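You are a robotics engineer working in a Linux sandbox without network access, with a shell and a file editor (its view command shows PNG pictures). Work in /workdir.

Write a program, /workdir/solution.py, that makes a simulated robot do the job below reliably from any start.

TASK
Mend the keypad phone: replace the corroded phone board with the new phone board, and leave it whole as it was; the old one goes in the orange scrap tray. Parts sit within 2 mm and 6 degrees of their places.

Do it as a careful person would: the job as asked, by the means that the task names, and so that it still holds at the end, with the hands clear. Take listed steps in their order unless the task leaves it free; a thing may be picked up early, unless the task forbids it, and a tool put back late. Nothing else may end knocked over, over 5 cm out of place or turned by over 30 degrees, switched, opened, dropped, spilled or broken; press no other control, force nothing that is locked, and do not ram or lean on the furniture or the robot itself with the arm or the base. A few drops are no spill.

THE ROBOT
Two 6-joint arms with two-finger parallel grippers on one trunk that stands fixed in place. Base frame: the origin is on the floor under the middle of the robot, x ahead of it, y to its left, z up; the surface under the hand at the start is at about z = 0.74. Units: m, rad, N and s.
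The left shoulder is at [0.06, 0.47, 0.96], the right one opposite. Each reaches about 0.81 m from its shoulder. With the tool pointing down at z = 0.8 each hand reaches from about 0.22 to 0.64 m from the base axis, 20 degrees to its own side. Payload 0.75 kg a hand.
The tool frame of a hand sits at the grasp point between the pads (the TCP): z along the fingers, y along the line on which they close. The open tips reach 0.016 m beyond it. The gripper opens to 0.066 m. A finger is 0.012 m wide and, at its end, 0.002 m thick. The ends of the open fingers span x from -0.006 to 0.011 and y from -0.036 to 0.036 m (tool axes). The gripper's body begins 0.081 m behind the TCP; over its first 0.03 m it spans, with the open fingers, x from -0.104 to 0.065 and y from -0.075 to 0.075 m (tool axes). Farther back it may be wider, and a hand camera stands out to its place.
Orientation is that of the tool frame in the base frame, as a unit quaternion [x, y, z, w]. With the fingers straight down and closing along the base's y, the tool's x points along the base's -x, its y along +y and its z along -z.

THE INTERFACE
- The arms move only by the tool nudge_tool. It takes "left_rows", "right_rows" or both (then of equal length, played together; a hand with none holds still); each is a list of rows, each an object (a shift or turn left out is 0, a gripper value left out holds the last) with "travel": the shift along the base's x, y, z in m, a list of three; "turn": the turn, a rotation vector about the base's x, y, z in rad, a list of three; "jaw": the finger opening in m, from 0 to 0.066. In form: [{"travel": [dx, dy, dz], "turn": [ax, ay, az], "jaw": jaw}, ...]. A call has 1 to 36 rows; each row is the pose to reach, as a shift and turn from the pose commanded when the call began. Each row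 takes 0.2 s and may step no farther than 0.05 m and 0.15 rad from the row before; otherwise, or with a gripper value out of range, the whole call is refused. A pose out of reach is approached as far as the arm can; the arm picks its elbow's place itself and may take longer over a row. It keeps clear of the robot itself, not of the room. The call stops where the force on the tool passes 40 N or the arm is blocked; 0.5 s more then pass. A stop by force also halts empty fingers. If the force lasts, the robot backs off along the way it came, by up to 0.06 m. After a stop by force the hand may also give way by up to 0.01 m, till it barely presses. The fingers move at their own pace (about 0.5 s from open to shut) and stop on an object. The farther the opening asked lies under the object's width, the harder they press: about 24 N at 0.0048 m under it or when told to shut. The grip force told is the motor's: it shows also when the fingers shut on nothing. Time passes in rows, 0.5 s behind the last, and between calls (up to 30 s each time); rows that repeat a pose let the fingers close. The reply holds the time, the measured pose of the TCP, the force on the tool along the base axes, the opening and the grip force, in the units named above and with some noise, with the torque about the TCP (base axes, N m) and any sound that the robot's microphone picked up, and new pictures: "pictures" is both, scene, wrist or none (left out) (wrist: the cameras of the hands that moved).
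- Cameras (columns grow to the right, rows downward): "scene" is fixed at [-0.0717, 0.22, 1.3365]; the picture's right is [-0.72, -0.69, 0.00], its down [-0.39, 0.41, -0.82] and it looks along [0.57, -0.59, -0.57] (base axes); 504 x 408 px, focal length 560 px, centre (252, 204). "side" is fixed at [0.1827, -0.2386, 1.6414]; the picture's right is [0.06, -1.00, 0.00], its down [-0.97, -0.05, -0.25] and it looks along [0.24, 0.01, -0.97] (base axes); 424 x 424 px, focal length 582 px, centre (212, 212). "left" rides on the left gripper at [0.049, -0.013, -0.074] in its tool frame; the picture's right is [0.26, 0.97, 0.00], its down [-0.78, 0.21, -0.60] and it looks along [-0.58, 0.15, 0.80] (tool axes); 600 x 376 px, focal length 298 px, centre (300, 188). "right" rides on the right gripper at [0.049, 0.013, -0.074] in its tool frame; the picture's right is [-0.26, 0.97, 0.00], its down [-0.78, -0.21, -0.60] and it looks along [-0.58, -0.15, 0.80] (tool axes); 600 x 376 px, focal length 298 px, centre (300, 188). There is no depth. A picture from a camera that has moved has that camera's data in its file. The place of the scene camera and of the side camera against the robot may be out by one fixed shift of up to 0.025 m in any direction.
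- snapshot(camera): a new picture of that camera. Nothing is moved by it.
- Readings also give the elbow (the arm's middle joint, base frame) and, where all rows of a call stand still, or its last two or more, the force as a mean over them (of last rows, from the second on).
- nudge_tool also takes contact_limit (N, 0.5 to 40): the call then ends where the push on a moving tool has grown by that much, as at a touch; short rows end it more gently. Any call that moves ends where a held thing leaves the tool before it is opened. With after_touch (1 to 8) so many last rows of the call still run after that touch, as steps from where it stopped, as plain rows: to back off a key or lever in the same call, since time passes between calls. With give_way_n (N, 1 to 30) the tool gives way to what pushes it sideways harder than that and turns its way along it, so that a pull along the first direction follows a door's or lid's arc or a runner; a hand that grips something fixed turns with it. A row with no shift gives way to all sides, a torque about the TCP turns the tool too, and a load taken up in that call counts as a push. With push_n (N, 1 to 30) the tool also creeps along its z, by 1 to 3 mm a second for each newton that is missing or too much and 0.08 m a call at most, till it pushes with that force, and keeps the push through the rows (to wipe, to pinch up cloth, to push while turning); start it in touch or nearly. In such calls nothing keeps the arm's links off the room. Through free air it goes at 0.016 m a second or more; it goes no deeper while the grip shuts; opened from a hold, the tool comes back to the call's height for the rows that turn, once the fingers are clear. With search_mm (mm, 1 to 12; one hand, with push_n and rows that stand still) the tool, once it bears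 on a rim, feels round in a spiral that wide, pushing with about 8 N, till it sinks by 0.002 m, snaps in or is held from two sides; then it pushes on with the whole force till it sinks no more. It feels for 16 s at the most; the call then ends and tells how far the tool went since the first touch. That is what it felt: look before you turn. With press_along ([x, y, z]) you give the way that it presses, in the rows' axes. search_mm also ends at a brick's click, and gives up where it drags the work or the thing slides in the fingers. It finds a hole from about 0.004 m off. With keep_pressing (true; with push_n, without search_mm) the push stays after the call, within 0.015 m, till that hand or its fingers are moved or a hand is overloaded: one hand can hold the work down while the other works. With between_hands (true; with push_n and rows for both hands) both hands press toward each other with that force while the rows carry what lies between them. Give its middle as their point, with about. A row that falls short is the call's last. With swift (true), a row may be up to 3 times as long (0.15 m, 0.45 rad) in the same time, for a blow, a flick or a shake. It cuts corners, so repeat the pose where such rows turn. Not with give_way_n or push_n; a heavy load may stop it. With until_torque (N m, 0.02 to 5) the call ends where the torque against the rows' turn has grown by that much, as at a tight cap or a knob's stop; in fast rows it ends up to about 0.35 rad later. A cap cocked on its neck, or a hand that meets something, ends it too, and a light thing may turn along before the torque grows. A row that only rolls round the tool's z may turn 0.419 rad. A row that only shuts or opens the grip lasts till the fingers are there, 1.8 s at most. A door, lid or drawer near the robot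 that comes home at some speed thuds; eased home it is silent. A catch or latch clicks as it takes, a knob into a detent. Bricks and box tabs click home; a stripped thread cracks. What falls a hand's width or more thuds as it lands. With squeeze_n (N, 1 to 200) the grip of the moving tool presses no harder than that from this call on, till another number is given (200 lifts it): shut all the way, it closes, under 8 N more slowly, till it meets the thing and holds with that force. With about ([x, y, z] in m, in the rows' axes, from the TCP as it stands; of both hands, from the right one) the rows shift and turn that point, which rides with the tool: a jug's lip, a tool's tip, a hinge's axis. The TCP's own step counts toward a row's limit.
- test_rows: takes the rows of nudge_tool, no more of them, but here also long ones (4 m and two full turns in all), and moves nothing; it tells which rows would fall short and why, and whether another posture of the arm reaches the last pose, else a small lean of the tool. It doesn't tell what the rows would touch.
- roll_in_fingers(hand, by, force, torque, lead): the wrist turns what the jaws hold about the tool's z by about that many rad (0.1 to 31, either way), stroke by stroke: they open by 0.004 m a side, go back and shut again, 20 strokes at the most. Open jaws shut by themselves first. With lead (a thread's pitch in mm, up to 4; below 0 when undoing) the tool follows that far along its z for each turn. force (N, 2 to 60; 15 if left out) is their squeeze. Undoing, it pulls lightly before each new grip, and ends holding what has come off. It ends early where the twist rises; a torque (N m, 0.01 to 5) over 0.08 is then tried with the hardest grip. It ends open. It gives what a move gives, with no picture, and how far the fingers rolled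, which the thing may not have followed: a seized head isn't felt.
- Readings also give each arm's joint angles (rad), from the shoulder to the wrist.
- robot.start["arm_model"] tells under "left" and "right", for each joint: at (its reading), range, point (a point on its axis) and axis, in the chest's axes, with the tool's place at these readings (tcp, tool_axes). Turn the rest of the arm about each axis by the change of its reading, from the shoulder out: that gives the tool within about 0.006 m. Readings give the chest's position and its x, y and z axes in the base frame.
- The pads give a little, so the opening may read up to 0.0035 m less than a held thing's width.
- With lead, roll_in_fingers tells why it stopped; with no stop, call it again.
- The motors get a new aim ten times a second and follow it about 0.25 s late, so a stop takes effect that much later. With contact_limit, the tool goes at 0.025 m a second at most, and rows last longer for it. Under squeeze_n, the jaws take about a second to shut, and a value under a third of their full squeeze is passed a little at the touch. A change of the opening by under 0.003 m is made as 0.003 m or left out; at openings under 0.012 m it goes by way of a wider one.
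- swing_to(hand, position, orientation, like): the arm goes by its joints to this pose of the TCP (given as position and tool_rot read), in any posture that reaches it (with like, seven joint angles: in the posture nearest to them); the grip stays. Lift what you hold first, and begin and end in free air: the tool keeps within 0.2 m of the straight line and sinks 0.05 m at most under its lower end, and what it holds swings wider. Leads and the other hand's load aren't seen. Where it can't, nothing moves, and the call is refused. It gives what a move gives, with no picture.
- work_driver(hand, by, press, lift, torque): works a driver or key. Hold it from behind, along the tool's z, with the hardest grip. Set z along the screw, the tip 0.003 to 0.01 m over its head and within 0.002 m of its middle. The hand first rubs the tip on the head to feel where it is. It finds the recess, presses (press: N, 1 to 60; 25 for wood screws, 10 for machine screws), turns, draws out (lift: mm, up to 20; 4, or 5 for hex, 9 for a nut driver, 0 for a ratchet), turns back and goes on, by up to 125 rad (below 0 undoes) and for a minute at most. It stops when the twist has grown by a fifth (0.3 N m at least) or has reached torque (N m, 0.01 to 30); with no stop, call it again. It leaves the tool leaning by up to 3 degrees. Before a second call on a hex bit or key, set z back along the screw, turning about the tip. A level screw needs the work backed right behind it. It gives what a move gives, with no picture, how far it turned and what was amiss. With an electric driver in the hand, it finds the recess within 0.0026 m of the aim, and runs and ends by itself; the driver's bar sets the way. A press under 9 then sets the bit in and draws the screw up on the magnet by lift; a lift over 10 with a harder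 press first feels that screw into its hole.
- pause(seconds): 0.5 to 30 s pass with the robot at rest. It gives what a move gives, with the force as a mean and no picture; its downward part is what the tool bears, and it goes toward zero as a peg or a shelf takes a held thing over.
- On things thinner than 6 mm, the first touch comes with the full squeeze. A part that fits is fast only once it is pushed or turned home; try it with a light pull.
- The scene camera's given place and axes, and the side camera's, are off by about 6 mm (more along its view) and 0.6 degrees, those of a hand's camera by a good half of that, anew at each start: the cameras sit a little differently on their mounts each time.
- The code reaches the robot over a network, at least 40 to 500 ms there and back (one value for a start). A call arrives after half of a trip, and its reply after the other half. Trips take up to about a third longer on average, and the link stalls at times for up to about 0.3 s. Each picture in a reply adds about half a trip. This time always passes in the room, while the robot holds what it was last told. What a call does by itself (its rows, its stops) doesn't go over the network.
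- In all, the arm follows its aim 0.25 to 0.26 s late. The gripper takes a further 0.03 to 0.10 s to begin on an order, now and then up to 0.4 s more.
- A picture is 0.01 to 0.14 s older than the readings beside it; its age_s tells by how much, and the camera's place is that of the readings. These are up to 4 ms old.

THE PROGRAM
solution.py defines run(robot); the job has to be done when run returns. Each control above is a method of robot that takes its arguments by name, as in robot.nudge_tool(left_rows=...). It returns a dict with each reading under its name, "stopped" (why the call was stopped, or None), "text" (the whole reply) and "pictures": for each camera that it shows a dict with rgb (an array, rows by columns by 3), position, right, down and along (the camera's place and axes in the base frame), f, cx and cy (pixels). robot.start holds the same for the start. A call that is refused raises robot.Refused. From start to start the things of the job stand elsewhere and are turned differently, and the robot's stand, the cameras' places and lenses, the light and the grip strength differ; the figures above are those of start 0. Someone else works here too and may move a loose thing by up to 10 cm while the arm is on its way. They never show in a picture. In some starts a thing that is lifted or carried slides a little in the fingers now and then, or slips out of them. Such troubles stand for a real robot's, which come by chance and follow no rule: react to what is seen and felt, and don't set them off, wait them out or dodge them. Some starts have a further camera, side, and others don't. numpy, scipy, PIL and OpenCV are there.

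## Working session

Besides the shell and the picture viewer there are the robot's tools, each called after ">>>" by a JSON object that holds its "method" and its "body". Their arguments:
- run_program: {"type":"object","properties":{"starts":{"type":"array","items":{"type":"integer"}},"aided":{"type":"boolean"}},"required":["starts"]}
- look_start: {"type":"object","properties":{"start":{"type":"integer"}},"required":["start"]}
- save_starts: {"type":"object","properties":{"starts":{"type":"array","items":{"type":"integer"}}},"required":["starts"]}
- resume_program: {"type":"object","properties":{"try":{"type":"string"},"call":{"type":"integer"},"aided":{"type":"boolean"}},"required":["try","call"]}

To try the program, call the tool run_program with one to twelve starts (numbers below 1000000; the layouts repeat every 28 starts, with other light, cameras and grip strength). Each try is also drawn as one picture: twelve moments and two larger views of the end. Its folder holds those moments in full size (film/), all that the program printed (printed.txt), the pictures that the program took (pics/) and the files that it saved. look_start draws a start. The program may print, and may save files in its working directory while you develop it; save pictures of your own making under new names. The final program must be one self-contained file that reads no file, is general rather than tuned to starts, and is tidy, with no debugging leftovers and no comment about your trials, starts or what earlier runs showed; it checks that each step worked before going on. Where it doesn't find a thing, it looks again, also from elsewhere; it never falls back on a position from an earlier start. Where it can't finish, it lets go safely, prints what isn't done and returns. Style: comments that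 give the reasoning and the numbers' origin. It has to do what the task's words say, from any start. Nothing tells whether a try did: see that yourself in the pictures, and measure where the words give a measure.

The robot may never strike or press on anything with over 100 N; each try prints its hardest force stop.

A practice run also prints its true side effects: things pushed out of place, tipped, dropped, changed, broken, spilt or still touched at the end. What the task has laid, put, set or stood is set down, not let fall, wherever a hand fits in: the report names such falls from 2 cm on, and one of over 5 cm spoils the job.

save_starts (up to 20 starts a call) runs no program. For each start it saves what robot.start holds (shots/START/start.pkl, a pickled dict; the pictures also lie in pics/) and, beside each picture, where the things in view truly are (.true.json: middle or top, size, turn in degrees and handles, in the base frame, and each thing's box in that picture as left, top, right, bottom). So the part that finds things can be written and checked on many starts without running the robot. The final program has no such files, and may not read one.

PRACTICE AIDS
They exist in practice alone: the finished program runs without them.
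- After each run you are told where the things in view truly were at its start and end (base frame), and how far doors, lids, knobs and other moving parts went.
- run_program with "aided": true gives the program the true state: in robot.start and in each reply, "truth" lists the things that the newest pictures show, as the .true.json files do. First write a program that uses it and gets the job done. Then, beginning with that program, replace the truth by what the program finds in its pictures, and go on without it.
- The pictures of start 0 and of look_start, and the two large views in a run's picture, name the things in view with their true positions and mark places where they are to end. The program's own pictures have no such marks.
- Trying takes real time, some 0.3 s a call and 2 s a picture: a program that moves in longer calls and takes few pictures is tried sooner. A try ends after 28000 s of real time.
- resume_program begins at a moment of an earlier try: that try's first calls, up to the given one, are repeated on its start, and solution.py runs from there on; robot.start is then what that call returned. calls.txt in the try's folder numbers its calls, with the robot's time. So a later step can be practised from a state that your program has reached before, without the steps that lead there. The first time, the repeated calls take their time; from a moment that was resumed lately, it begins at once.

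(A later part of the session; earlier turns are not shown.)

```bash
cd /workdir; cat src/job.py
```

```text
# ---------------------------------------------------------------- the job
# Heights over the table for crossing it. The phone, the tallest thing, stands
# 46.6 mm high, and the arm strays up to 4 mm from a path.
CARRY, EMPTY, SEEK, SURVEY = 54 * MM, 70 * MM, 130 * MM, 190 * MM
# How well a pose is known before it is measured: fallen, last seen from elsewhere, just seen.
LOOSE, ROUGH, FINE = spread(3, 6, 8, 3), spread(3, 3, 1.5, 2), spread(2, 1, 0.3, 2)
# From these places of the hand the wrist camera sees the whole of the bench.
OUTLOOKS = ((0.37, -0.15), (0.37, -0.33), (0.37, -0.1), (0.37, -0.42), (0.41, -0.24), (0.33, -0.2), (0.41, -0.02))
# From these shifts of the hand (mm) it sees what lies within 0.12 m.
AROUND = ((0, 0), (-40, 70), (-40, -70), (-100, 0), (60, 0), (-100, 90), (-100, -90), (50, 90), (50, -90))
# A fallen part may lie on the table, on a rest or the holder's plate, or on the board in the phone.
LEVELS = (0, 12 * MM, 39 * MM)
# On the shell's two pins, the board and the keypad can shift this far either way (mm).
PLAY = 0.75


def upright(a):
    """The level pose with the same origin and yaw."""
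    return pose(a[:3, 3], (0, 0, yaw_of(a)))


class Job(Eyes):
    """The steps of the repair, and the knowledge of what lies where."""

    def __init__(self, robot):
        super().__init__(robot)
        self.old, self.new, self.screen, self.earpiece, self.keypad, self.cover = make_parts()
        self.on_board = (self.screen, self.earpiece, self.keypad)
        self.phone = Thing("phone", shell_edges(), (-84, 84, 48, 0, 37))
        self.phone.solids = [block(-83.3, 83.3, 47.3, 0, 11.7), block(-59.5, 59.5, 25.6, 0, 35),  # plate, shell
                             block(-69.8, 69.8, 14.9, 0, 32), block(-88, 0, 4.5, 0, 25)]  # jaws, screw
        self.phone.load = {part: part.seat for part in (self.old, *self.on_board, self.cover)}
        self.green = Thing("green rest", rest_edges(GREEN, 100), (-100, 100, 15, 0, 12))
        self.grey = Thing("grey rest", rest_edges(DARK, 100), (-100, 100, 15, 0, 12),
                          tint=(patch(-95, 95, 11, 10), colourless))
        self.blue = Thing("blue rest", rest_edges(BLUE, 62), (-62, 62, 15, 0, 12))
        self.tray = Thing("scrap tray", tray_edges(), (-75, 75, 37.5, 0, 22), tint=(patch(-68, 68, 33, 4), orange))
        self.table = TABLE
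        self.leaflet = math.inf  # the x of its foot
        self.removed, self.fitted = [], []
        self.inspected = None  # the hand's facing from which the phone was last measured
        self.snapped = False
        self.swapped = 0  # how often the boards have changed their order
        self.overview = None  # the hand's reading and its picture from before the earpiece is taken

    # ---- getting about

    def room(self, hand):
        """How far the gripper's body and its load stay from the leaflet, which leans back by 23 degrees."""
        points = carry(hand, BODY)
        if self.held:
            points = np.r_[points, carry(hand @ self.hand_part, self.held.corners)]
        return np.min(self.leaflet + 0.42 * (points[:, 2] - self.table) - points[:, 0])

    def lowest(self, hand):
        """The height of the lowest corner of the held part, with the hand at this pose."""
        return carry(hand @ self.hand_part, self.held.corners)[:, 2].min()

    def travel(self, goal, height=EMPTY, jaw=None):
        """Go up, then across to over the goal, so that nothing is swept aside."""
        arm = self.arm
        goal = arm.within_reach(raised(goal, self.table + height - goal[2, 3]))
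        if self.held:
            goal = raised(goal, self.table + CARRY - self.lowest(goal))
        goal = arm.within_reach(shifted(goal, (min(self.room(goal), 0), 0, 0)))
        roll = arm.solve(goal)[ROLL]
        rise = goal[2, 3] - arm.hand()[2, 3]
        if self.held:
            rise = max(rise, self.table + CARRY - self.lowest(arm.hand()))
        if rise > 3 * MM:
            arm.move(arm.within_reach(raised(arm.hand(), rise)), pace=0.01)
        if abs(roll - arm.aim[ROLL]) > 1.5:
            # The gripper's body sweeps a circle of 0.13 m, so roll well short of the leaflet.
            arm.move(shifted(arm.hand(), (min(self.leaflet - 0.14 - arm.hand()[0, 3], 0), 0, 0.01)))
            arm.roll_to(np.clip(roll, -2.9, 2.9))
        if rise < -20 * MM:
            arm.move(arm.within_reach(raised(goal, 20 * MM)))
        arm.move(goal, jaw=jaw)

    def clear_left_arm(self):
        """The left hand begins over the bench; it goes up and to its own side."""
        shift = np.array([0.28, 0.22, 1.0]) - self.robot.start["left_position"]
        rows = [{"travel": (shift * k / 10).tolist()} for k in range(1, 11)]
        self.robot.nudge_tool(left_rows=rows, pictures="none")

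    def look_from(self, x, y):
        """Take a picture from high over this place."""
        self.arm.move(self.arm.within_reach(pose((x, y, TABLE + SURVEY))), jaw=OPEN)
        self.look()

    def scan_for(self, thing, height=0.0):
        """Search the newest picture, from high over the table, for a thing that lies along x."""
        thing.pose = pose((0.46, self.arm.hand()[1, 3], self.table + height))
        return self.measure(thing, spread(3, 6, 2, 2), 0.16, 25 * DEG)

    def calibrate(self):
        """Measure the camera's place on the hand, and the hand's true attitude.

        If the hand is turned about z against its reading, the phone seems to
        shift across the way that the hand goes between two pictures.
        """
        mounts, last = [], None
        for place in OUTLOOKS:
            self.look_from(*place)
            mounts.append(self.measure_mount())
            mount = max(mounts, key=lambda fit: fit.hits)
            self.hand_cam = inv(mount.pose)
            # One finger alone gives half of the points.
            if mount.share < 0.75 or not self.scan_for(self.phone):
                continue
            self.level_by_phone()
            now = np.array([complex(*a[:2, 3]) for a in (self.arm.hand(), self.phone.pose)])
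            if last is not None:
                went, seemed = now - last
                ratio = went / (went - seemed)
                if abs(went) > 0.08 and abs(abs(ratio) - 1) < 0.04:
                    self.arm.correct((0, 0, np.angle(ratio)))
                    return
            last = now
        raise Mishap("the fingers and the phone are not both found")

    def survey(self):
        """Find the phone, the new board (on rails 12 mm high), the two rests and the tray."""
        missing = {self.phone: 0, self.new: 12 * MM - self.new.bottom, self.grey: 0, self.green: 0, self.tray: 0}
        for place in (None, *OUTLOOKS[2:]):
            if place:
                self.look_from(*place)
            for thing, height in list(missing.items()):
                if self.scan_for(thing, height):
                    thing.pose = upright(thing.pose)
                    del missing[thing]
            if not missing:
                # The leaflet's foot stands 0.102 to 0.125 m behind the middle of the phone.
                self.leaflet = self.phone.pose[0, 3] + 0.102
                self.blue.pose = self.new.pose @ at_mm(4.5, 0, self.new.bottom / MM - 12)
                return
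        raise Mishap("not found: " + ", ".join(thing.name for thing in missing))

    def level_by_phone(self):
        """The holder stands flat on the table, so it gives the level and the table's height."""
        self.level_by(self.phone)
        self.table = self.phone.pose[2, 3]

    def spot(self, thing, doubt, span, turn):
        """Measure a thing. What lies on it may have been moved; in the phone it mostly has not."""
        if thing is self.phone and thing.load and self.measure(thing, doubt, span, turn):
            return True
        return self.measure(thing, doubt, span, turn, without=thing.load)

    def follow(self, form, doubt, span, turn):
        """Measure a thing again. On the holder the earpiece may lie in deep shade; there the phone leads to it."""
        phone = self.phone
        place = inv(phone.pose) @ form.pose
        shaded = form.small and self.stray and outside(phone.corners, place[:3, 3]) < 10 * MM
        if shaded and self.spot(phone, doubt, span, turn):
            form.pose = phone.pose @ place
            self.measure(form, FINE)
            return True
        return self.spot(form, doubt, span, turn)

    def visit(self, thing, stand):
        """Bring the hand to the place that stand gives in a thing's frame, and measure the thing.

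        Gives the thing or, if it has tumbled, the form in which it lies.
        """
        form = self.seek(thing) if thing is self.stray else thing
        if not isinstance(thing, Part):
            thing.pose = raised(thing.pose, self.table - thing.pose[2, 3])
        for _ in range(5):
            expected = form.pose
            self.travel(upright(expected) @ stand(form))
            self.look()
            if not self.follow(form, LOOSE if thing is self.stray else ROUGH, 15 * MM, 8 * DEG):
                form = self.seek(thing)
            elif np.linalg.norm(gap(expected, form.pose)[:2]) < 15 * MM:
                return form
        raise Mishap(f"the {thing.name} is not seen from near by")

    def seek(self, thing):
        """Find a thing that was moved or has fallen; gives the form in which it lies."""
        if not isinstance(thing, Part):
            return self.seek_around(thing, [([thing], 30 * DEG, AROUND)])
        self.stray = thing
        rounds = [([thing], 30 * DEG, AROUND[:3]), ([thing, *thing.tumbled * (not thing.small)], math.pi, AROUND)]
        form = thing.small and self.seek_by_change(thing) or self.seek_around(thing, rounds)
        self.choose_hold(form)
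        return form

    def guesses(self, form, last):
        """How a thing may lie: level, or if it is a flat part, on the holder's plate and against the shell."""
        for level in LEVELS if isinstance(form, Part) else (0,):
            yield raised(last, self.table + level - form.bottom - last[2, 3])
        if isinstance(form, Part) and not form.small:
            for side in (1, -1):
                yield upright(self.phone.pose) @ at_mm(0, 34 * side, 30) @ pose(turn=(-45 * DEG * side, 0, 0))

    def seek_around(self, thing, rounds):
        """Each round names the forms to look for, how far they may be turned, and from where to look."""
        last = upright(thing.pose)
        begin = pose(last[:3, 3], (0, 0, yaw_of(self.arm.hand())))
        for forms, turn, shifts in rounds:
            for shift in shifts:
                try:
                    self.travel(begin @ at_mm(*shift), SEEK, jaw=None if self.held else OPEN)
                except TooFar:
                    continue
                self.look()
                for form in forms:
                    for guess in self.guesses(form, last):
                        form.pose = guess
                        if not self.spot(form, LOOSE if isinstance(form, Part) else spread(3, 6, 2, 3), 0.12, turn):
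                            continue
                        # Keys, rails and the leaflet have stripes like the earpiece's grille; the table has none.
                        if not form.small or (form.pose[0, 3] < self.leaflet - 20 * MM and self.land(form) < 3 * MM):
                            return form
        thing.pose = last
        raise Mishap(f"the {thing.name} is not found")

    def overlook(self):
        """Take a picture of the bench around the phone, each time from the same place."""
        arm = self.arm
        self.travel(upright(self.phone.pose) @ at_mm(40, -20, yaw=math.pi), SURVEY, jaw=OPEN)
        if self.overview:
            arm.settle(shifted(arm.hand(), gap(arm.read(), self.overview[0])), xy=1.5 * MM, tries=5)
        self.look()
        return arm.read(), self.view

    def seek_by_change(self, part):
        """Tumbled, the earpiece looks like a dozen other small blocks; but it is where the bench has changed."""
        view, camera = self.overlook()[1], self.camera()
        # Its faces mirror the lamp or the gripper, so each place is viewed from two sides.
        for sight, aside in itertools.product(view.changes_since(self.overview[1]), (10, -30)):
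            sight = camera[:3, :3] @ sight / np.linalg.norm(sight)
            places = [pose(camera[:3, 3] + sight * (self.table + level + 3 * MM - camera[2, 3]) / sight[2])
                      for level in LEVELS]
            self.travel(places[1] @ at_mm(aside, yaw=math.pi), EMPTY + 10 * MM)
            self.look()
            for forms in ([part], part.tumbled):
                fits = [(fit.strength, form, self.camera() @ fit.pose) for form in forms for place in places
                        if (fit := self.match(form, form.edges, place, LOOSE, 25 * MM, math.pi / 2))]
                # Between the two postures the readings' errors change by up to 8 mm.
                fits = [entry for entry in fits
                        if np.linalg.norm(np.cross(entry[2][:3, 3] - camera[:3, 3], sight)) < 12 * MM]
                if fits:
                    _, form, form.pose = max(fits, key=lambda entry: entry[0])
                    self.land(form)
                    return form
        self.travel(upright(part.pose) @ at_mm(yaw=math.pi), SEEK)
        return None

    def land(self, form):
        """A small part lies on the first thing that the line of sight meets behind it; gives that thing's height."""
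        self.spot(self.phone, ROUGH, 10 * MM, 3 * DEG)
        eye, top = self.camera()[:3, 3], carry(form.pose, (0, 0, form.top))
        sight = (top - eye) / (top[2] - eye[2])
        level = next((z for z in np.arange(48, 0, -0.5) * MM
                      if self.clearance(eye + sight * (self.table + z - eye[2]), self.stray) < 0), 0)
        form.pose = shifted(form.pose, sight * (self.table + level + form.top - form.bottom - top[2]))
        return level

    # ---- taking and setting down

    def clearance(self, points, without):
        """How far some points stay from the things on the bench."""
        places = {self.earpiece: self.earpiece.pose, self.new: self.new.pose}
        for host in (self.phone, self.green, self.grey, self.blue, self.tray):
            places |= {host: host.pose} | {part: host.pose @ spot for part, spot in host.load.items()}
        return min(outside(corners, carry(inv(place), points))
                   for thing, place in places.items() if thing is not without for corners in thing.solids)

    def choose_hold(self, form):
        """Take the first hold and facing that leave the fingers room, and the camera a view of a small part.

        Each failure of a hold counts as 2 mm less room, and each step down the list of facings as 0.15 mm.
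        """
        # Its height against the things around it is known to 6 mm; but it has to lie on one of them.
        (x0, _, _), (x1, y, _) = form.corners.min(0) / MM + 2.5, form.corners.max(0) / MM - 2.5
        underside = carry(form.pose, patch(x0, x1, y, form.bottom / MM))
< truncated lines 281-553 >
...e and lay it aside."""
        if not self.held:
            fallen = part is self.old and part not in self.phone.load
            self.stray = part if fallen else self.stray
            self.locate(part)
            if fallen and self.in_tray(part):
                self.stray = None
                return
            if fallen and self.new not in self.fitted and not self.swapped and part.pose[2, 3] < self.table + 9 * MM:
                raise Mishap("the old board may be caught under the new one")
            self.pick(part, self.facing(part))
            self.look()
        self.lay_aside(part)

    # ---- fitting

    def home(self, part):
        """Where a part belongs in the phone. The board, which has play, guides the screen and the earpiece.

        Pushed against the pins, it also tells their x better than the shell's outline does.
        """
        if part not in self.on_board:
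            return part.seat
        board = self.phone.load[self.new] @ inv(self.new.seat)
        return (at_mm(board[0, 3] / MM - PLAY) if part is self.keypad else board) @ part.seat

    def seated(self, part):
        """Whether a part is down in its guides; seen from one end of the phone, it reads up to 1.4 mm aside."""
        off = inv(self.phone.pose @ self.home(part)) @ part.pose
        proud = np.max(carry(off, part.corners)[:, 2] - part.corners[:, 2])
        if self.held is self.new:
            proud -= 1.5 * MM  # a finger may land on the shell's rim when the board is already on its pins
        return proud < part.proud and np.all(abs(off[:2, 3]) < (1.3 if self.held else 2) * MM)

    def inspect(self, facing):
        """With the hand empty, measure the shell and each part in it from one end.

        A part that does not lie in its seat no longer counts as fitted.
        """
        phone = self.phone
        self.visit(phone, lambda _: at_mm(yaw=facing) @ at_mm(-40))
        doubt = spread(1, 1, 1, 1)
        if len(phone.load) > 1:
            doubt[0] = 0.02 * MM  # few of the shell's edges run across, so its x stays as the parts in it tell
        self.measure(phone, doubt, without=phone.load)
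        self.level_by_phone()
        astray = []
        for part in [self.cover] if self.cover in phone.load else list(phone.load):
            part.pose = phone.pose @ (self.home(part) if part in self.fitted else phone.load[part])
            eye = (inv(phone.pose) @ self.camera())[:3, 3]
            # The new board lies under the other parts; they hide some of it and keep it level.
            above = [carry(spot, other.corners) for other, spot in phone.load.items()
                     if part is self.new and other is not part]
            edges = moved(uncovered(moved(part.edges, self.home(part)), eye, above), inv(self.home(part)))
            doubt = spread(2, 0.3, 0.3, 2) if above else spread(2, 1, 2, 2)
            # From the far end, the dark gaps beside the earpiece look like its grille, so there is no search.
            span = 0 if part.small and facing != part.facing else 3 * MM
            fit = self.match(part, edges, part.pose, doubt, span, 3 * DEG)
            if fit:
                part.pose = self.camera() @ fit.pose
                phone.load[part] = inv(phone.pose) @ part.pose
            if part in self.fitted and not above and not (fit and self.seated(part)):
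                self.fitted.remove(part)
                astray.append(part.name)
        if astray:
            raise Mishap("not in its seat: " + ", ".join(astray))
        self.inspected = facing

    def study_pins(self):
        """Measure the empty shell from where the board will be held.

        The board hides nearly all of it, so the readings have to lead it in;
        in the same posture they repeat to 0.3 mm.
        """
        self.arm.move(raised(self.phone.pose @ self.new.seat @ at_mm(yaw=self.new.facing), 11 * MM), pace=0.01)
        self.look()
        if not self.measure(self.phone, spread(1, 1, 0.2, 0.5)):
            raise Mishap("the empty shell is not seen")

    def see_seat(self, part):
        """Measure the held part and the phone under it in one picture."""
        phone = self.phone
        self.look()
        if part is self.new:
            fit = self.match(phone, self.edges_of(phone), phone.pose, spread(0.4, 0.4, 0.1, 0.2))
            seen = fit is not None
        else:
            seen = self.measure(phone, FINE, without=(phone,) if part in (self.screen, self.earpiece) else ())
        if not seen:
            raise Mishap(f"the seat of the {part.name} is not seen")

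    def line_up(self, part, bias):
        """Hold the part 2 mm over its guides, on the arc that leads into them; gives its height."""
        arm = self.arm
        for _ in range(5):
            self.see_seat(part)
            arc = arm.arc()
            entry = self.phone.pose @ self.home(part) @ at_mm(*bias, part.guides / MM)
            off = gap(entry, part.pose)
            off[:2] -= arc[:2] * off[2]
            if np.all(abs(off) < (0.5 * MM, 0.5 * MM, 3.5 * MM, DEG, DEG, DEG)):
                break
            goal = shifted(entry, arc * 2 * MM) @ inv(self.hand_part)
            arm.settle(goal, xy=1.5 * MM, turn=0.45 * DEG, along=arc, tries=4)
            arm.settle(goal, xy=0.3 * MM, z=1 * MM, turn=0.9 * DEG, along=arc)
        return gap(entry, arm.hand() @ self.hand_part)[2]

    def check_grip(self, part):
        """A part that has slid or turned in the fingers has to be taken anew."""
        part_hand = inv(self.hand_part)
        ends = carry(part_hand, block(-4.75, 4.75, part.width / MM / 2, 0, 0))
        turn = np.linalg.norm(turn_of(at_mm(yaw=part.facing) @ part_hand))
        if ends[:, 2].min() < -part.slack or turn > 6 * DEG or abs(part_hand[0, 3]) > 5 * MM:
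            raise Mishap(f"the {part.name} has shifted in the fingers")

    def goes_in(self, part, bias):
        """Lower the part on its seat. If it stops on a guide, slide it toward the middle."""
        arm = self.arm
        arm.sink(self.line_up(part, bias) + 1.5 * MM)
        for attempt in range(4):
            self.lower(3.5, 18 * MM)
            self.see_seat(part)
            if self.seated(part):
                return True
            # Friction under the part takes up to 2 mm of the aim.
            miss = gap(part.pose, self.phone.pose @ self.home(part) @ at_mm(*bias))[:2]
            if attempt < 3:
                arm.slide(miss * (1 + (0.5 + 0.7 * attempt) * MM / np.linalg.norm(miss)))
        return False

    def insert(self, part):
        """Put the held part in its seat; if it catches, lift it and aim a little to each side in turn."""
        arm, phone = self.arm, self.phone
        self.check_grip(part)
        if part is self.new:
            self.travel(phone.pose @ part.seat @ inv(self.hand_part))
        else:
            self.visit(phone, lambda _: self.home(part) @ inv(self.hand_part))
        self.check_grip(part)
        arm.move(raised(phone.pose @ self.home(part) @ inv(self.hand_part), part.guides + 5 * MM), pace=0.004)
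        aim = (-0.3 * (part is self.keypad), 0)  # short of the board's bar, see push_board
        for bias in ((0, 0), (0, 0), (-0.8, 0), (0.8, 0), (0, 0.8), (0, -0.8)):
            if self.goes_in(part, np.add(aim, bias)):
                break
            clear = (phone.pose @ self.home(part))[2, 3] + part.bottom + part.guides + 4 * MM
            arm.move(raised(arm.hand(), max(clear - self.lowest(arm.hand()), 4 * MM)), pace=0.002)
            self.check_grip(part)
        else:
            raise Mishap(f"the {part.name} does not go into its seat")
        self.let_go()
        phone.load[part] = inv(phone.pose) @ part.pose

    def touch(self, place):
        """Come down on a place with the ends of the empty fingers."""
        arm = self.arm
        arm.settle(shifted(place, arm.arc() * 3 * MM), xy=0.8 * MM, along=arm.arc())
        arm.sink(4 * MM)
        self.lower(3.5, 15 * MM)

    def push_board(self):
        """Push the board to the far end of its play.

        At the near end, the bar that guides the screen reaches under the keypad's edge, and it has no lead-in.
        """
        arm, phone, before_bar = self.arm, self.phone, at_mm(-9.5, 0, 39)
        arm.move(raised(phone.pose @ before_bar, 14 * MM), jaw=12 * MM, pace=0.01)
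        self.look()
        if not self.measure(phone, FINE):
            raise Mishap("the phone is not seen under the fingers")
        self.touch(phone.pose @ before_bar)
        for _ in range(2):
            arm.slide(phone.pose[:3, 0] * 2.5 * MM)
        pushed = at_mm(PLAY - (phone.load[self.new] @ inv(self.new.seat))[0, 3] / MM)
        phone.load = {part: pushed @ spot for part, spot in phone.load.items()}
        arm.move(raised(arm.hand(), 12 * MM), pace=0.003)
        arm.jaws(self.keypad.opening)
        self.inspect(self.keypad.facing)

    def fit(self, part):
        """Bring a part to its seat in the phone, and see that it lies there."""
        if self.inspected != part.facing:
            self.inspect(part.facing)
        if part is self.new and part not in self.phone.load:
            self.study_pins()
        if part is self.keypad and part not in self.phone.load:
            self.push_board()
        self.locate(part)
        self.pick(part, self.facing(part), squarely=True)
        self.look()
        self.insert(part)
        self.fitted.append(part)
        self.stray = None
        self.inspect(part.facing)

    def snap_home(self, cover):
        """Press with the shut fingers on the bridge between the cover's windows, clear of the keys.

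        Such tabs take 6 to 24 N, and between the fingers the cover slides from 19 N on.
        """
        arm = self.arm
        if self.inspected is None:
            self.inspect(cover.facing)
        bridge = at_mm(-2, 0, cover.top / MM)
        arm.move(raised(cover.pose @ bridge, 14 * MM), jaw=12 * MM, pace=0.01)
        self.sight(cover, 3 * MM)
        arm.jaws(3 * MM)
        self.touch(cover.pose @ bridge)
        arm.sounds.clear()
        for _ in range(24):
            arm.press(1.5 * MM)
            if arm.sounds or arm.bearing() > 24:
                break
        self.snapped = bool(arm.sounds)
        arm.move(raised(arm.hand(), 15 * MM), pace=0.003)
        if not self.snapped:
            # It comes off again, so that what lies under it is seen. The earpiece's
            # height does not show in a picture, so that is put in anew.
            self.removed.remove(cover)
            self.fitted = [part for part in self.fitted if part not in (cover, self.earpiece)]
            raise Mishap("the front cover does not snap home")

    # ---- the steps, and what to do when one fails

    def next_step(self):
        """The parts come out from the top down, and go back in from the bottom up."""
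        if self.swapped % 2 and self.new not in self.fitted:
            return self.fit, self.new
        for part in (self.cover, self.keypad, self.earpiece, self.screen, self.old):
            if part not in self.removed:
                return self.remove, part
        for part in (self.new, *self.on_board, self.cover):
            if part not in self.fitted:
                return self.fit, part
        return None if self.snapped else (self.snap_home, self.cover)

    def recover(self, action, part):
        """Get ready to try again. A part on its way in goes back to its rest for a new grip."""
        arm = self.arm
        self.inspected = None
        arm.relax()
        if self.held and not self.grips(self.held):
            print(f"the {part.name} has slipped out of the fingers")
            part.pose, self.stray, self.held = arm.hand() @ self.hand_part, part, None
            part.forget_holds()
        elif not self.held and part in (self.old, self.new) and self.old not in (*self.removed, *self.phone.load):
            # One board may lie on the other, so they take turns at going first.
            self.swapped += 1
            self.stray = None
        if self.held in part.tumbled:
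            self.lay_open(self.held)
            part.pose = arm.hand()
        if not self.held:
            if action != self.snap_home:
                arm.jaws(max(arm.width(), min(arm.width(), part.width) + 3.5 * MM))
            self.travel(upright(arm.hand()))
        if action == self.fit and part in (self.held, self.stray):
            self.remove(part)

    def bring(self, action, part):
        """Do one step; it may fail up to eight times."""
        failures, self.overview = 0, None
        while True:
            try:
                if failures:
                    self.recover(action, part)
                    if self.next_step() != (action, part):
                        return
                action(part)
                if action == self.remove:
                    self.removed.append(part)
                return
            except Mishap as mishap:
                print(mishap)
                failures += 1
                if failures == 8:
                    raise

    def prepare(self):
        """Make room, and find out where everything is."""
        self.clear_left_arm()
        self.calibrate()
        self.survey()

    def work(self):
        """Eleven steps do the job; the others are for parts that have to be put in again."""
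        self.prepare()
        for _ in range(24):
            step = self.next_step()
            if step is None:
                return
            self.bring(*step)

    def withdraw(self):
        """Set down what the hand still holds, and go up, clear of the work."""
        arm = self.arm
        arm.relax()
        if self.held and self.grips(self.held):
            try:
                self.lay_aside(self.held)
            except Mishap:
                if self.held:
                    self.lower(2.2, 0.15)
                    self.let_go()
        self.held = None
        self.travel(arm.hand(), SEEK)

    def undone(self):
        """What is missing from a mended phone."""
        parts = (self.new, *self.on_board, self.cover)
        notes = [f"the {part.name} is not in the phone" for part in parts
                 if part not in self.fitted and (part in self.removed or part is self.new)]
        if self.old not in self.removed:
            notes.append("the old board is not in the scrap tray")
        if self.cover in self.fitted and not self.snapped:
            notes.append("the front cover is not snapped home")
        return notes


def run(robot):
    """Do the job; whatever happens, end with the hands clear and tell how it stands."""
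    job = Job(robot)
    for action in (job.work, job.withdraw):
        try:
            action()
        except (Mishap, robot.Refused, np.linalg.LinAlgError) as trouble:
            print("Stopped:", trouble)
    notes = job.undone()
    print("Not done: " + "; ".join(notes) if notes else "The phone is mended and the old board is in the tray.")
```

```bash
cd /workdir; sed -n 281,553p src/job.py
```

```text
        lift = 0 if form.small else max(self.table - underside[:, 2].min(), -6 * MM)
        while not form.small and lift < 6 * MM and self.clearance(underside + (0, 0, lift), self.stray) < 0:
            lift += 1 * MM
        options = []
        for number in range(len(form.holds)):
            form.use_hold(number)
            for rank, facing in enumerate(self.facings(form)):
                points = carry(facing, finger_points(form.opening))
                if form.small:
                    points = np.r_[points, np.linspace((0, 0, form.top), (facing @ self.hand_cam)[:3, 3], 30)]
                room = self.clearance(carry(raised(form.pose, lift + 2 * MM), points), self.stray)
                merit = min(room / MM, 2.5) - 2 * form.failed_holds.count(number) - 0.15 * rank
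                options.append((merit, number, facing))
        _, number, facing = max(options, key=lambda option: option[0], default=(0, 0, None))
        form.use_hold(number, facing)

    def facings(self, part):
        """The hand's poses in a part's frame for gripping it, the best first.

        That is square to the part and the usual way round, if the hand then leans by 25
        degrees at most. Else it may pitch, which keeps the pads flat and lowers their corners.
        """
        facings = [part.hold @ at_mm(z=6 * math.sin(abs(pitch)), yaw=yaw) @ pose(turn=(0, pitch, 0))
                   for pitch in np.radians([0, 10, -10, 20, -20, 30, -30, 45, -45])
                   for yaw in (part.facing, part.facing + math.pi)]
        for facing in sorted(facings, key=lambda facing: -min((part.pose @ facing)[2, 2], math.cos(25 * DEG))):
            goal = part.pose @ facing
            clear = self.room(goal) > 0 and carry(goal, BODY)[:, 2].min() > self.table + 48 * MM
            if clear and self.arm.solve(raised(goal, 20 * MM)) is not None:
                yield facing

    def facing(self, part):
        """The hand's pose in a part's frame for the next grip."""
        if part.chosen_facing is not None:
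            return part.chosen_facing
        for facing in self.facings(part):
            return facing
        raise Mishap(f"the {part.name} lies where the hand cannot take it")

    def locate(self, part):
        """Bring the empty hand over a part, wherever it is now, and see that it lies face up."""
        phone = self.phone
        if part.small and not self.overview:
            self.overview = self.overlook()
        if part in phone.load:
            part.pose = phone.pose @ phone.load[part]
            self.visit(phone, lambda _: phone.load[part] @ self.facing(part))
            self.level_by_phone()
            part.pose = expected = phone.pose @ phone.load[part]
            # A dark gap 4 mm from the earpiece's seat looks like its grille, so the place has to agree too.
            if self.measure(part, FINE, 3 * MM, 5 * DEG) and np.linalg.norm(gap(expected, part.pose)[:2]) < 3 * MM:
                return
            del phone.load[part]
        for _ in range(5):
            form = self.visit(part, lambda form: upright(self.facing(form)))
            if form is part:
                return
            # It is turned over in the open place, so it has to be brought there first.
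            x, y = carry(inv(phone.pose), form.pose[:3, 3])[:2] / MM
            if not (-170 < x < -135 and -80 < y < -20 and abs(form.pose[:3, 0] @ phone.pose[:3, 0]) < 0.2):
                self.pick(form, self.facing(form))
                self.lay_open(form)
            part.pose = form.pose
            part.pose = self.turn_over(form)
        raise Mishap(f"the {part.name} cannot be turned face up")

    def sight(self, part, span=0.0, doubt=FINE):
        """Look at a part under the fingers; in the phone, the phone gives its height."""
        self.look()
        if part in self.phone.load:
            spot = inv(self.phone.pose) @ part.pose
            self.measure(self.phone, FINE)
            part.pose = self.phone.pose @ spot
        if not self.follow(part, doubt, span, 5 * DEG):
            raise Mishap(f"the {part.name} is not seen under the fingers")

    def feel_under(self, part):
        """A small part has its height felt: the open fingers sink past it, to what it lies on."""
        arm = self.arm
        arm.settle(shifted(arm.hand(), np.r_[-arm.arc()[:2] * (part.bottom - 4 * MM), 0]), xy=1 * MM, tries=3)
        arm.sink(3 * MM)
        self.lower(2.2, 18 * MM)
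        floor = carry(arm.hand(), block(-6, 6, arm.width() / MM / 2, 0, 0))[:, 2].min()
        if self.stray and self.clearance(part.pose[:3, 3], self.stray) < 20 * MM:
            floor -= 2.3 * MM  # a finger may have met a rim, so the grip goes as low as it can
        arm.move(raised(arm.hand(), 5 * MM), pace=0.003)
        part.pose = raised(part.pose, floor - part.bottom - part.pose[2, 3])
        self.sight(part, 6 * MM)

    def close_on(self, part, facing):
        """A board off its rest leaves the fingers no height to spare, so there they stop short and then land."""
        arm = self.arm
        lands = part in (self.old, self.new) and (part is self.stray or bool(part.pose[2, 3] < self.table + 6 * MM))
        facing = facing @ at_mm(z=1.4 * lands)
        for _ in range(5):
            arm.settle(part.pose @ facing, xy=0.6 * MM, z=0.35 * MM)
            arm.relax()
            self.sight(part)
            if np.all(abs(gap(arm.hand(), part.pose @ facing)[:3]) < (1.2 * MM, 0.7 * MM, 0.5 * MM)):
                break
        for move in (arm.sink, arm.deepen, arm.deepen, arm.deepen) * lands:
            if arm.bearing() < 2.2 and gap(part.pose @ facing, arm.hand())[2] > -1.4 * MM:
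                move(1.2 * MM)
        # The bars are only 2 mm high, and a hard grip squeezes them out.
        arm.jaws(0, squeeze_n=7 if part.by_bars else part.squeeze)
        if not self.grips(part):
            raise Blocked(f"the fingers did not close on the {part.name}")
        self.held, self.hand_part = part, inv(arm.hand()) @ part.pose

    def grip(self, part, facing):
        """Come down on a part that the hand is over, and close the fingers on it."""
        arm, hover = self.arm, part.top + 4 * MM
        turned = (inv(arm.hand()) @ part.pose @ facing)[1, 1] < 0.5
        if turned:
            self.travel(part.pose @ facing)
        if self.stray or turned:
            # Leaning rolls the forearm, which changes the readings' errors by up to 20 mm.
            arm.move(part.pose @ facing @ pose((0, 0, hover + 30 * MM)), jaw=part.opening, contact_limit=GUARD)
            self.sight(part, 24 * MM, LOOSE)
        arm.move(part.pose @ facing @ pose((0, 0, hover + 2 * MM)), jaw=part.opening, pace=0.01, contact_limit=GUARD)
        self.sight(part, 3 * MM, LOOSE if self.stray else FINE)
        arm.settle(part.pose @ facing @ pose((0, 0, hover)), xy=1 * MM)
        if part.small and part not in self.phone.load:
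            self.feel_under(part)
        arm.move(part.pose @ facing @ at_mm(z=1.5 + 1.5 * part.by_bars), pace=0.003)
        self.close_on(part, facing)

    def pick(self, part, facing, squarely=False):
        """Grip a part and lift it off its guides. If the fingers find no room, the next try is with another hold."""
        arm = self.arm
        try:
            self.grip(part, facing)
        except Blocked:
            if part not in self.phone.load:
                part.failed_holds.append(part.hold_number)
                self.stray = self.stray or part
            raise
        for _ in range(3 * squarely):
            # Met by one finger first, a part rocks on its rails; let go, it lies flat again.
            lying = part.pose
            self.look()
            if abs(turn_of(inv(lying) @ part.pose)[0]) < 1.3 * DEG:
                break
            part.pose, self.held = lying, None
            arm.jaws(part.width + 6 * MM)
            self.sight(part, 3 * MM)
            self.close_on(part, facing)
        self.draw_out(part)
        start = arm.hand()
        for height in (4 * MM, 8 * MM):
            arm.move(raised(start, height), pace=0.002)
        for host in (self.phone, self.green, self.grey):
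            host.load.pop(part, None)

    def draw_out(self, part):
        """The shell stands free over the holder's plate, so a fallen part may lie partly under it."""
        x, y, z = carry(inv(self.phone.pose) @ part.pose, part.corners).T / MM
        if z.max() < 26 and x.min() < 70 and x.max() > -70 and abs(y).min() < 30:
            way = self.phone.pose[:3, 1] * np.sign(y.mean()) * (32 - abs(y).min()) * MM
            self.arm.move(raised(shifted(self.arm.hand(), way), 2 * MM), pace=0.004)

    def lower(self, force, most):
        """Sink on until something bears the hand; in free air the arm shows up to 1.6 N."""
        for _ in range(round(most / (1.5 * MM))):
            if self.arm.bearing() > force:
                return
            self.arm.deepen(1.5 * MM)
        raise Mishap("the hand meets nothing where it should")

    def let_go(self):
        """Open and rise. Opened by 7 mm in the tray, the fingers' sloping backs would wedge in it."""
        part, self.held = self.held, None
        part.pose = self.arm.hand() @ self.hand_part
        self.arm.relax()
        self.arm.jaws(part.width + 3.5 * MM if part is self.old else part.opening)
        part.forget_holds()
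        self.arm.move(raised(self.arm.hand(), part.top + 8 * MM), pace=0.003)

    def bringing(self, place):
        """The hand's pose that brings its load to a place, leaning by 8 degrees at most."""
        goal = place @ inv(self.hand_part)
        lean = np.cross(goal[:3, 2], (0, 0, 1))
        goal = shifted(goal, np.r_[0, 0, 0, lean * (1 - 8 * DEG / max(np.linalg.norm(lean), 8 * DEG))])
        return shifted(goal, (min(self.room(goal), 0), 0, 0))

    def set_down(self, place):
        """Carry the held part to a place, and lower it by feel."""
        arm = self.arm
        goal = arm.within_reach(raised(self.bringing(place), 10 * MM))
        goal = raised(goal, place[2, 3] + self.held.bottom - self.lowest(goal))
        self.travel(goal)
        arm.move(shifted(goal, arm.arc() * 9 * MM), pace=0.01, contact_limit=GUARD)
        arm.settle(shifted(goal, arm.arc() * 4 * MM), xy=1 * MM, turn=1 * DEG, along=arm.arc())
        arm.sink(3 * MM)
        self.lower(2.2, 30 * MM)
        self.let_go()

    def bare_place(self, part):
        """A place on the table with room for the fingers around it, if possible in line with the phone."""
        places = [upright(self.phone.pose) @ at_mm(x, y, -part.bottom / MM)
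                  for x in (-110, -135, -160) for y in (0, -40, 40, -65, 65, -90, 90)]
        return max(places, key=lambda place: min(self.clearance(place[:3, 3], part), 20 * MM))

    def open_place(self, part):
        """A place on the bare strip along the table's front, whose edge is 0.2 m from the phone's middle."""
        return upright(self.phone.pose) @ at_mm(-150, -65, -part.bottom / MM, yaw=-90 * DEG)

    def lay_open(self, form):
        """Set the held part down there, the way round that keeps the hand's camera on the left."""
        self.set_down(self.open_place(form) @ at_mm(yaw=math.pi * (self.hand_part[0, 0] < -0.5)))

    def turn_over(self, form):
        """Tip a part that lies in the open place to the left; gives about where it then lies.

        It is gripped with the hand pitched one way and set on its edge with the hand
        pitched the other; the gripper's body then just clears the things on the bench.
        Those 76 degrees tip the earpiece. A flat part is led on over its edge, turning in a light grip.
        """
        arm, place = self.arm, self.open_place(form)
        form.use_hold(0)
        turn = at_mm(yaw=0 if (inv(place) @ form.pose)[0, 0] > 0 else math.pi)
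        end = max(carry(inv(turn), form.corners)[:, 0].max() / MM - 8, 0)
        facing = turn @ at_mm(end, 0, form.bottom / MM + 5.2) @ pose(turn=(0, 32 * DEG, 0))
        self.travel(form.pose @ turn @ at_mm(end), 50 * MM)
        self.grip(form, facing)
        goal = place @ at_mm(end) @ pose(turn=(0, -44 * DEG, 0))
        goal = raised(goal, self.table - self.lowest(goal))
        stands = goal[2, 3] - self.table
        arm.move(raised(arm.hand(), stands + 15 * MM), pace=0.01)
        for height in (20 * MM, 8 * MM):
            arm.move(raised(goal, height), pace=0.005)
        arm.sink(2 * MM)
        self.lower(2.2, 25 * MM)
        if not form.small:
            # Pads that slide down the part's sides no longer hinder its turning.
            arm.send([arm.aim], touching=True, squeeze_n=2)
            arm.move(shifted(arm.hand(), -stands * (place[:3, 0] + (0, 0, 0.45))), pace=0.003)
        self.let_go()
        arm.move(raised(arm.hand(), 20 * MM))
        arm.move(raised(upright(arm.hand()), 20 * MM))
        return place @ at_mm(-end)

    def in_tray(self, part):
        """The tray's floor measures about 140 x 68 inside its walls of 18."""
        if not self.spot(self.tray, ROUGH, 15 * MM, 8 * DEG):
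            return False
        return np.all(abs(carry(inv(self.tray.pose) @ part.pose, part.corners)) < (76 * MM, 38 * MM, 24 * MM))

    def lay_aside(self, part):
        """Set the held part down on its rest or on the bare table; the old board goes in the tray."""
        host, x = {self.cover: (self.green, -10), self.keypad: (self.grey, -50), self.screen: (self.grey, 25),
                   self.old: (self.tray, 0)}.get(part, (None, 0))
        if part is self.old:
            # The board hides what is under it, so the tray is viewed from aside. Its floor is 4 mm high.
            self.visit(host, lambda _: at_mm(25, -55, yaw=part.facing))
            centre = upright(host.pose) @ at_mm(yaw=math.pi * (self.hand_part[0, 0] > 0.5))
            self.set_down(centre @ at_mm(-4.5, 0, 4 - part.bottom / MM))
            self.travel(self.arm.hand())
        elif host:
            spot = at_mm(x, 0, (host.top - part.bottom) / MM)
            self.visit(host, lambda _: spot @ at_mm(yaw=-yaw_of(self.hand_part)))
            self.set_down(upright(host.pose) @ spot)
        else:
            self.set_down(self.bare_place(part) if part.small else self.open_place(part))
        self.look()
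        if not self.measure(part, ROUGH, 8 * MM, 5 * DEG) or (part is self.old and not self.in_tray(part)):
            raise Mishap(f"the {part.name} is not where it was set down")
        if host:
            host.load[part] = inv(upright(host.pose)) @ part.pose
        self.stray = None

    def remove(self, part):
        """Take a part out of the phone and lay it aside."""
```

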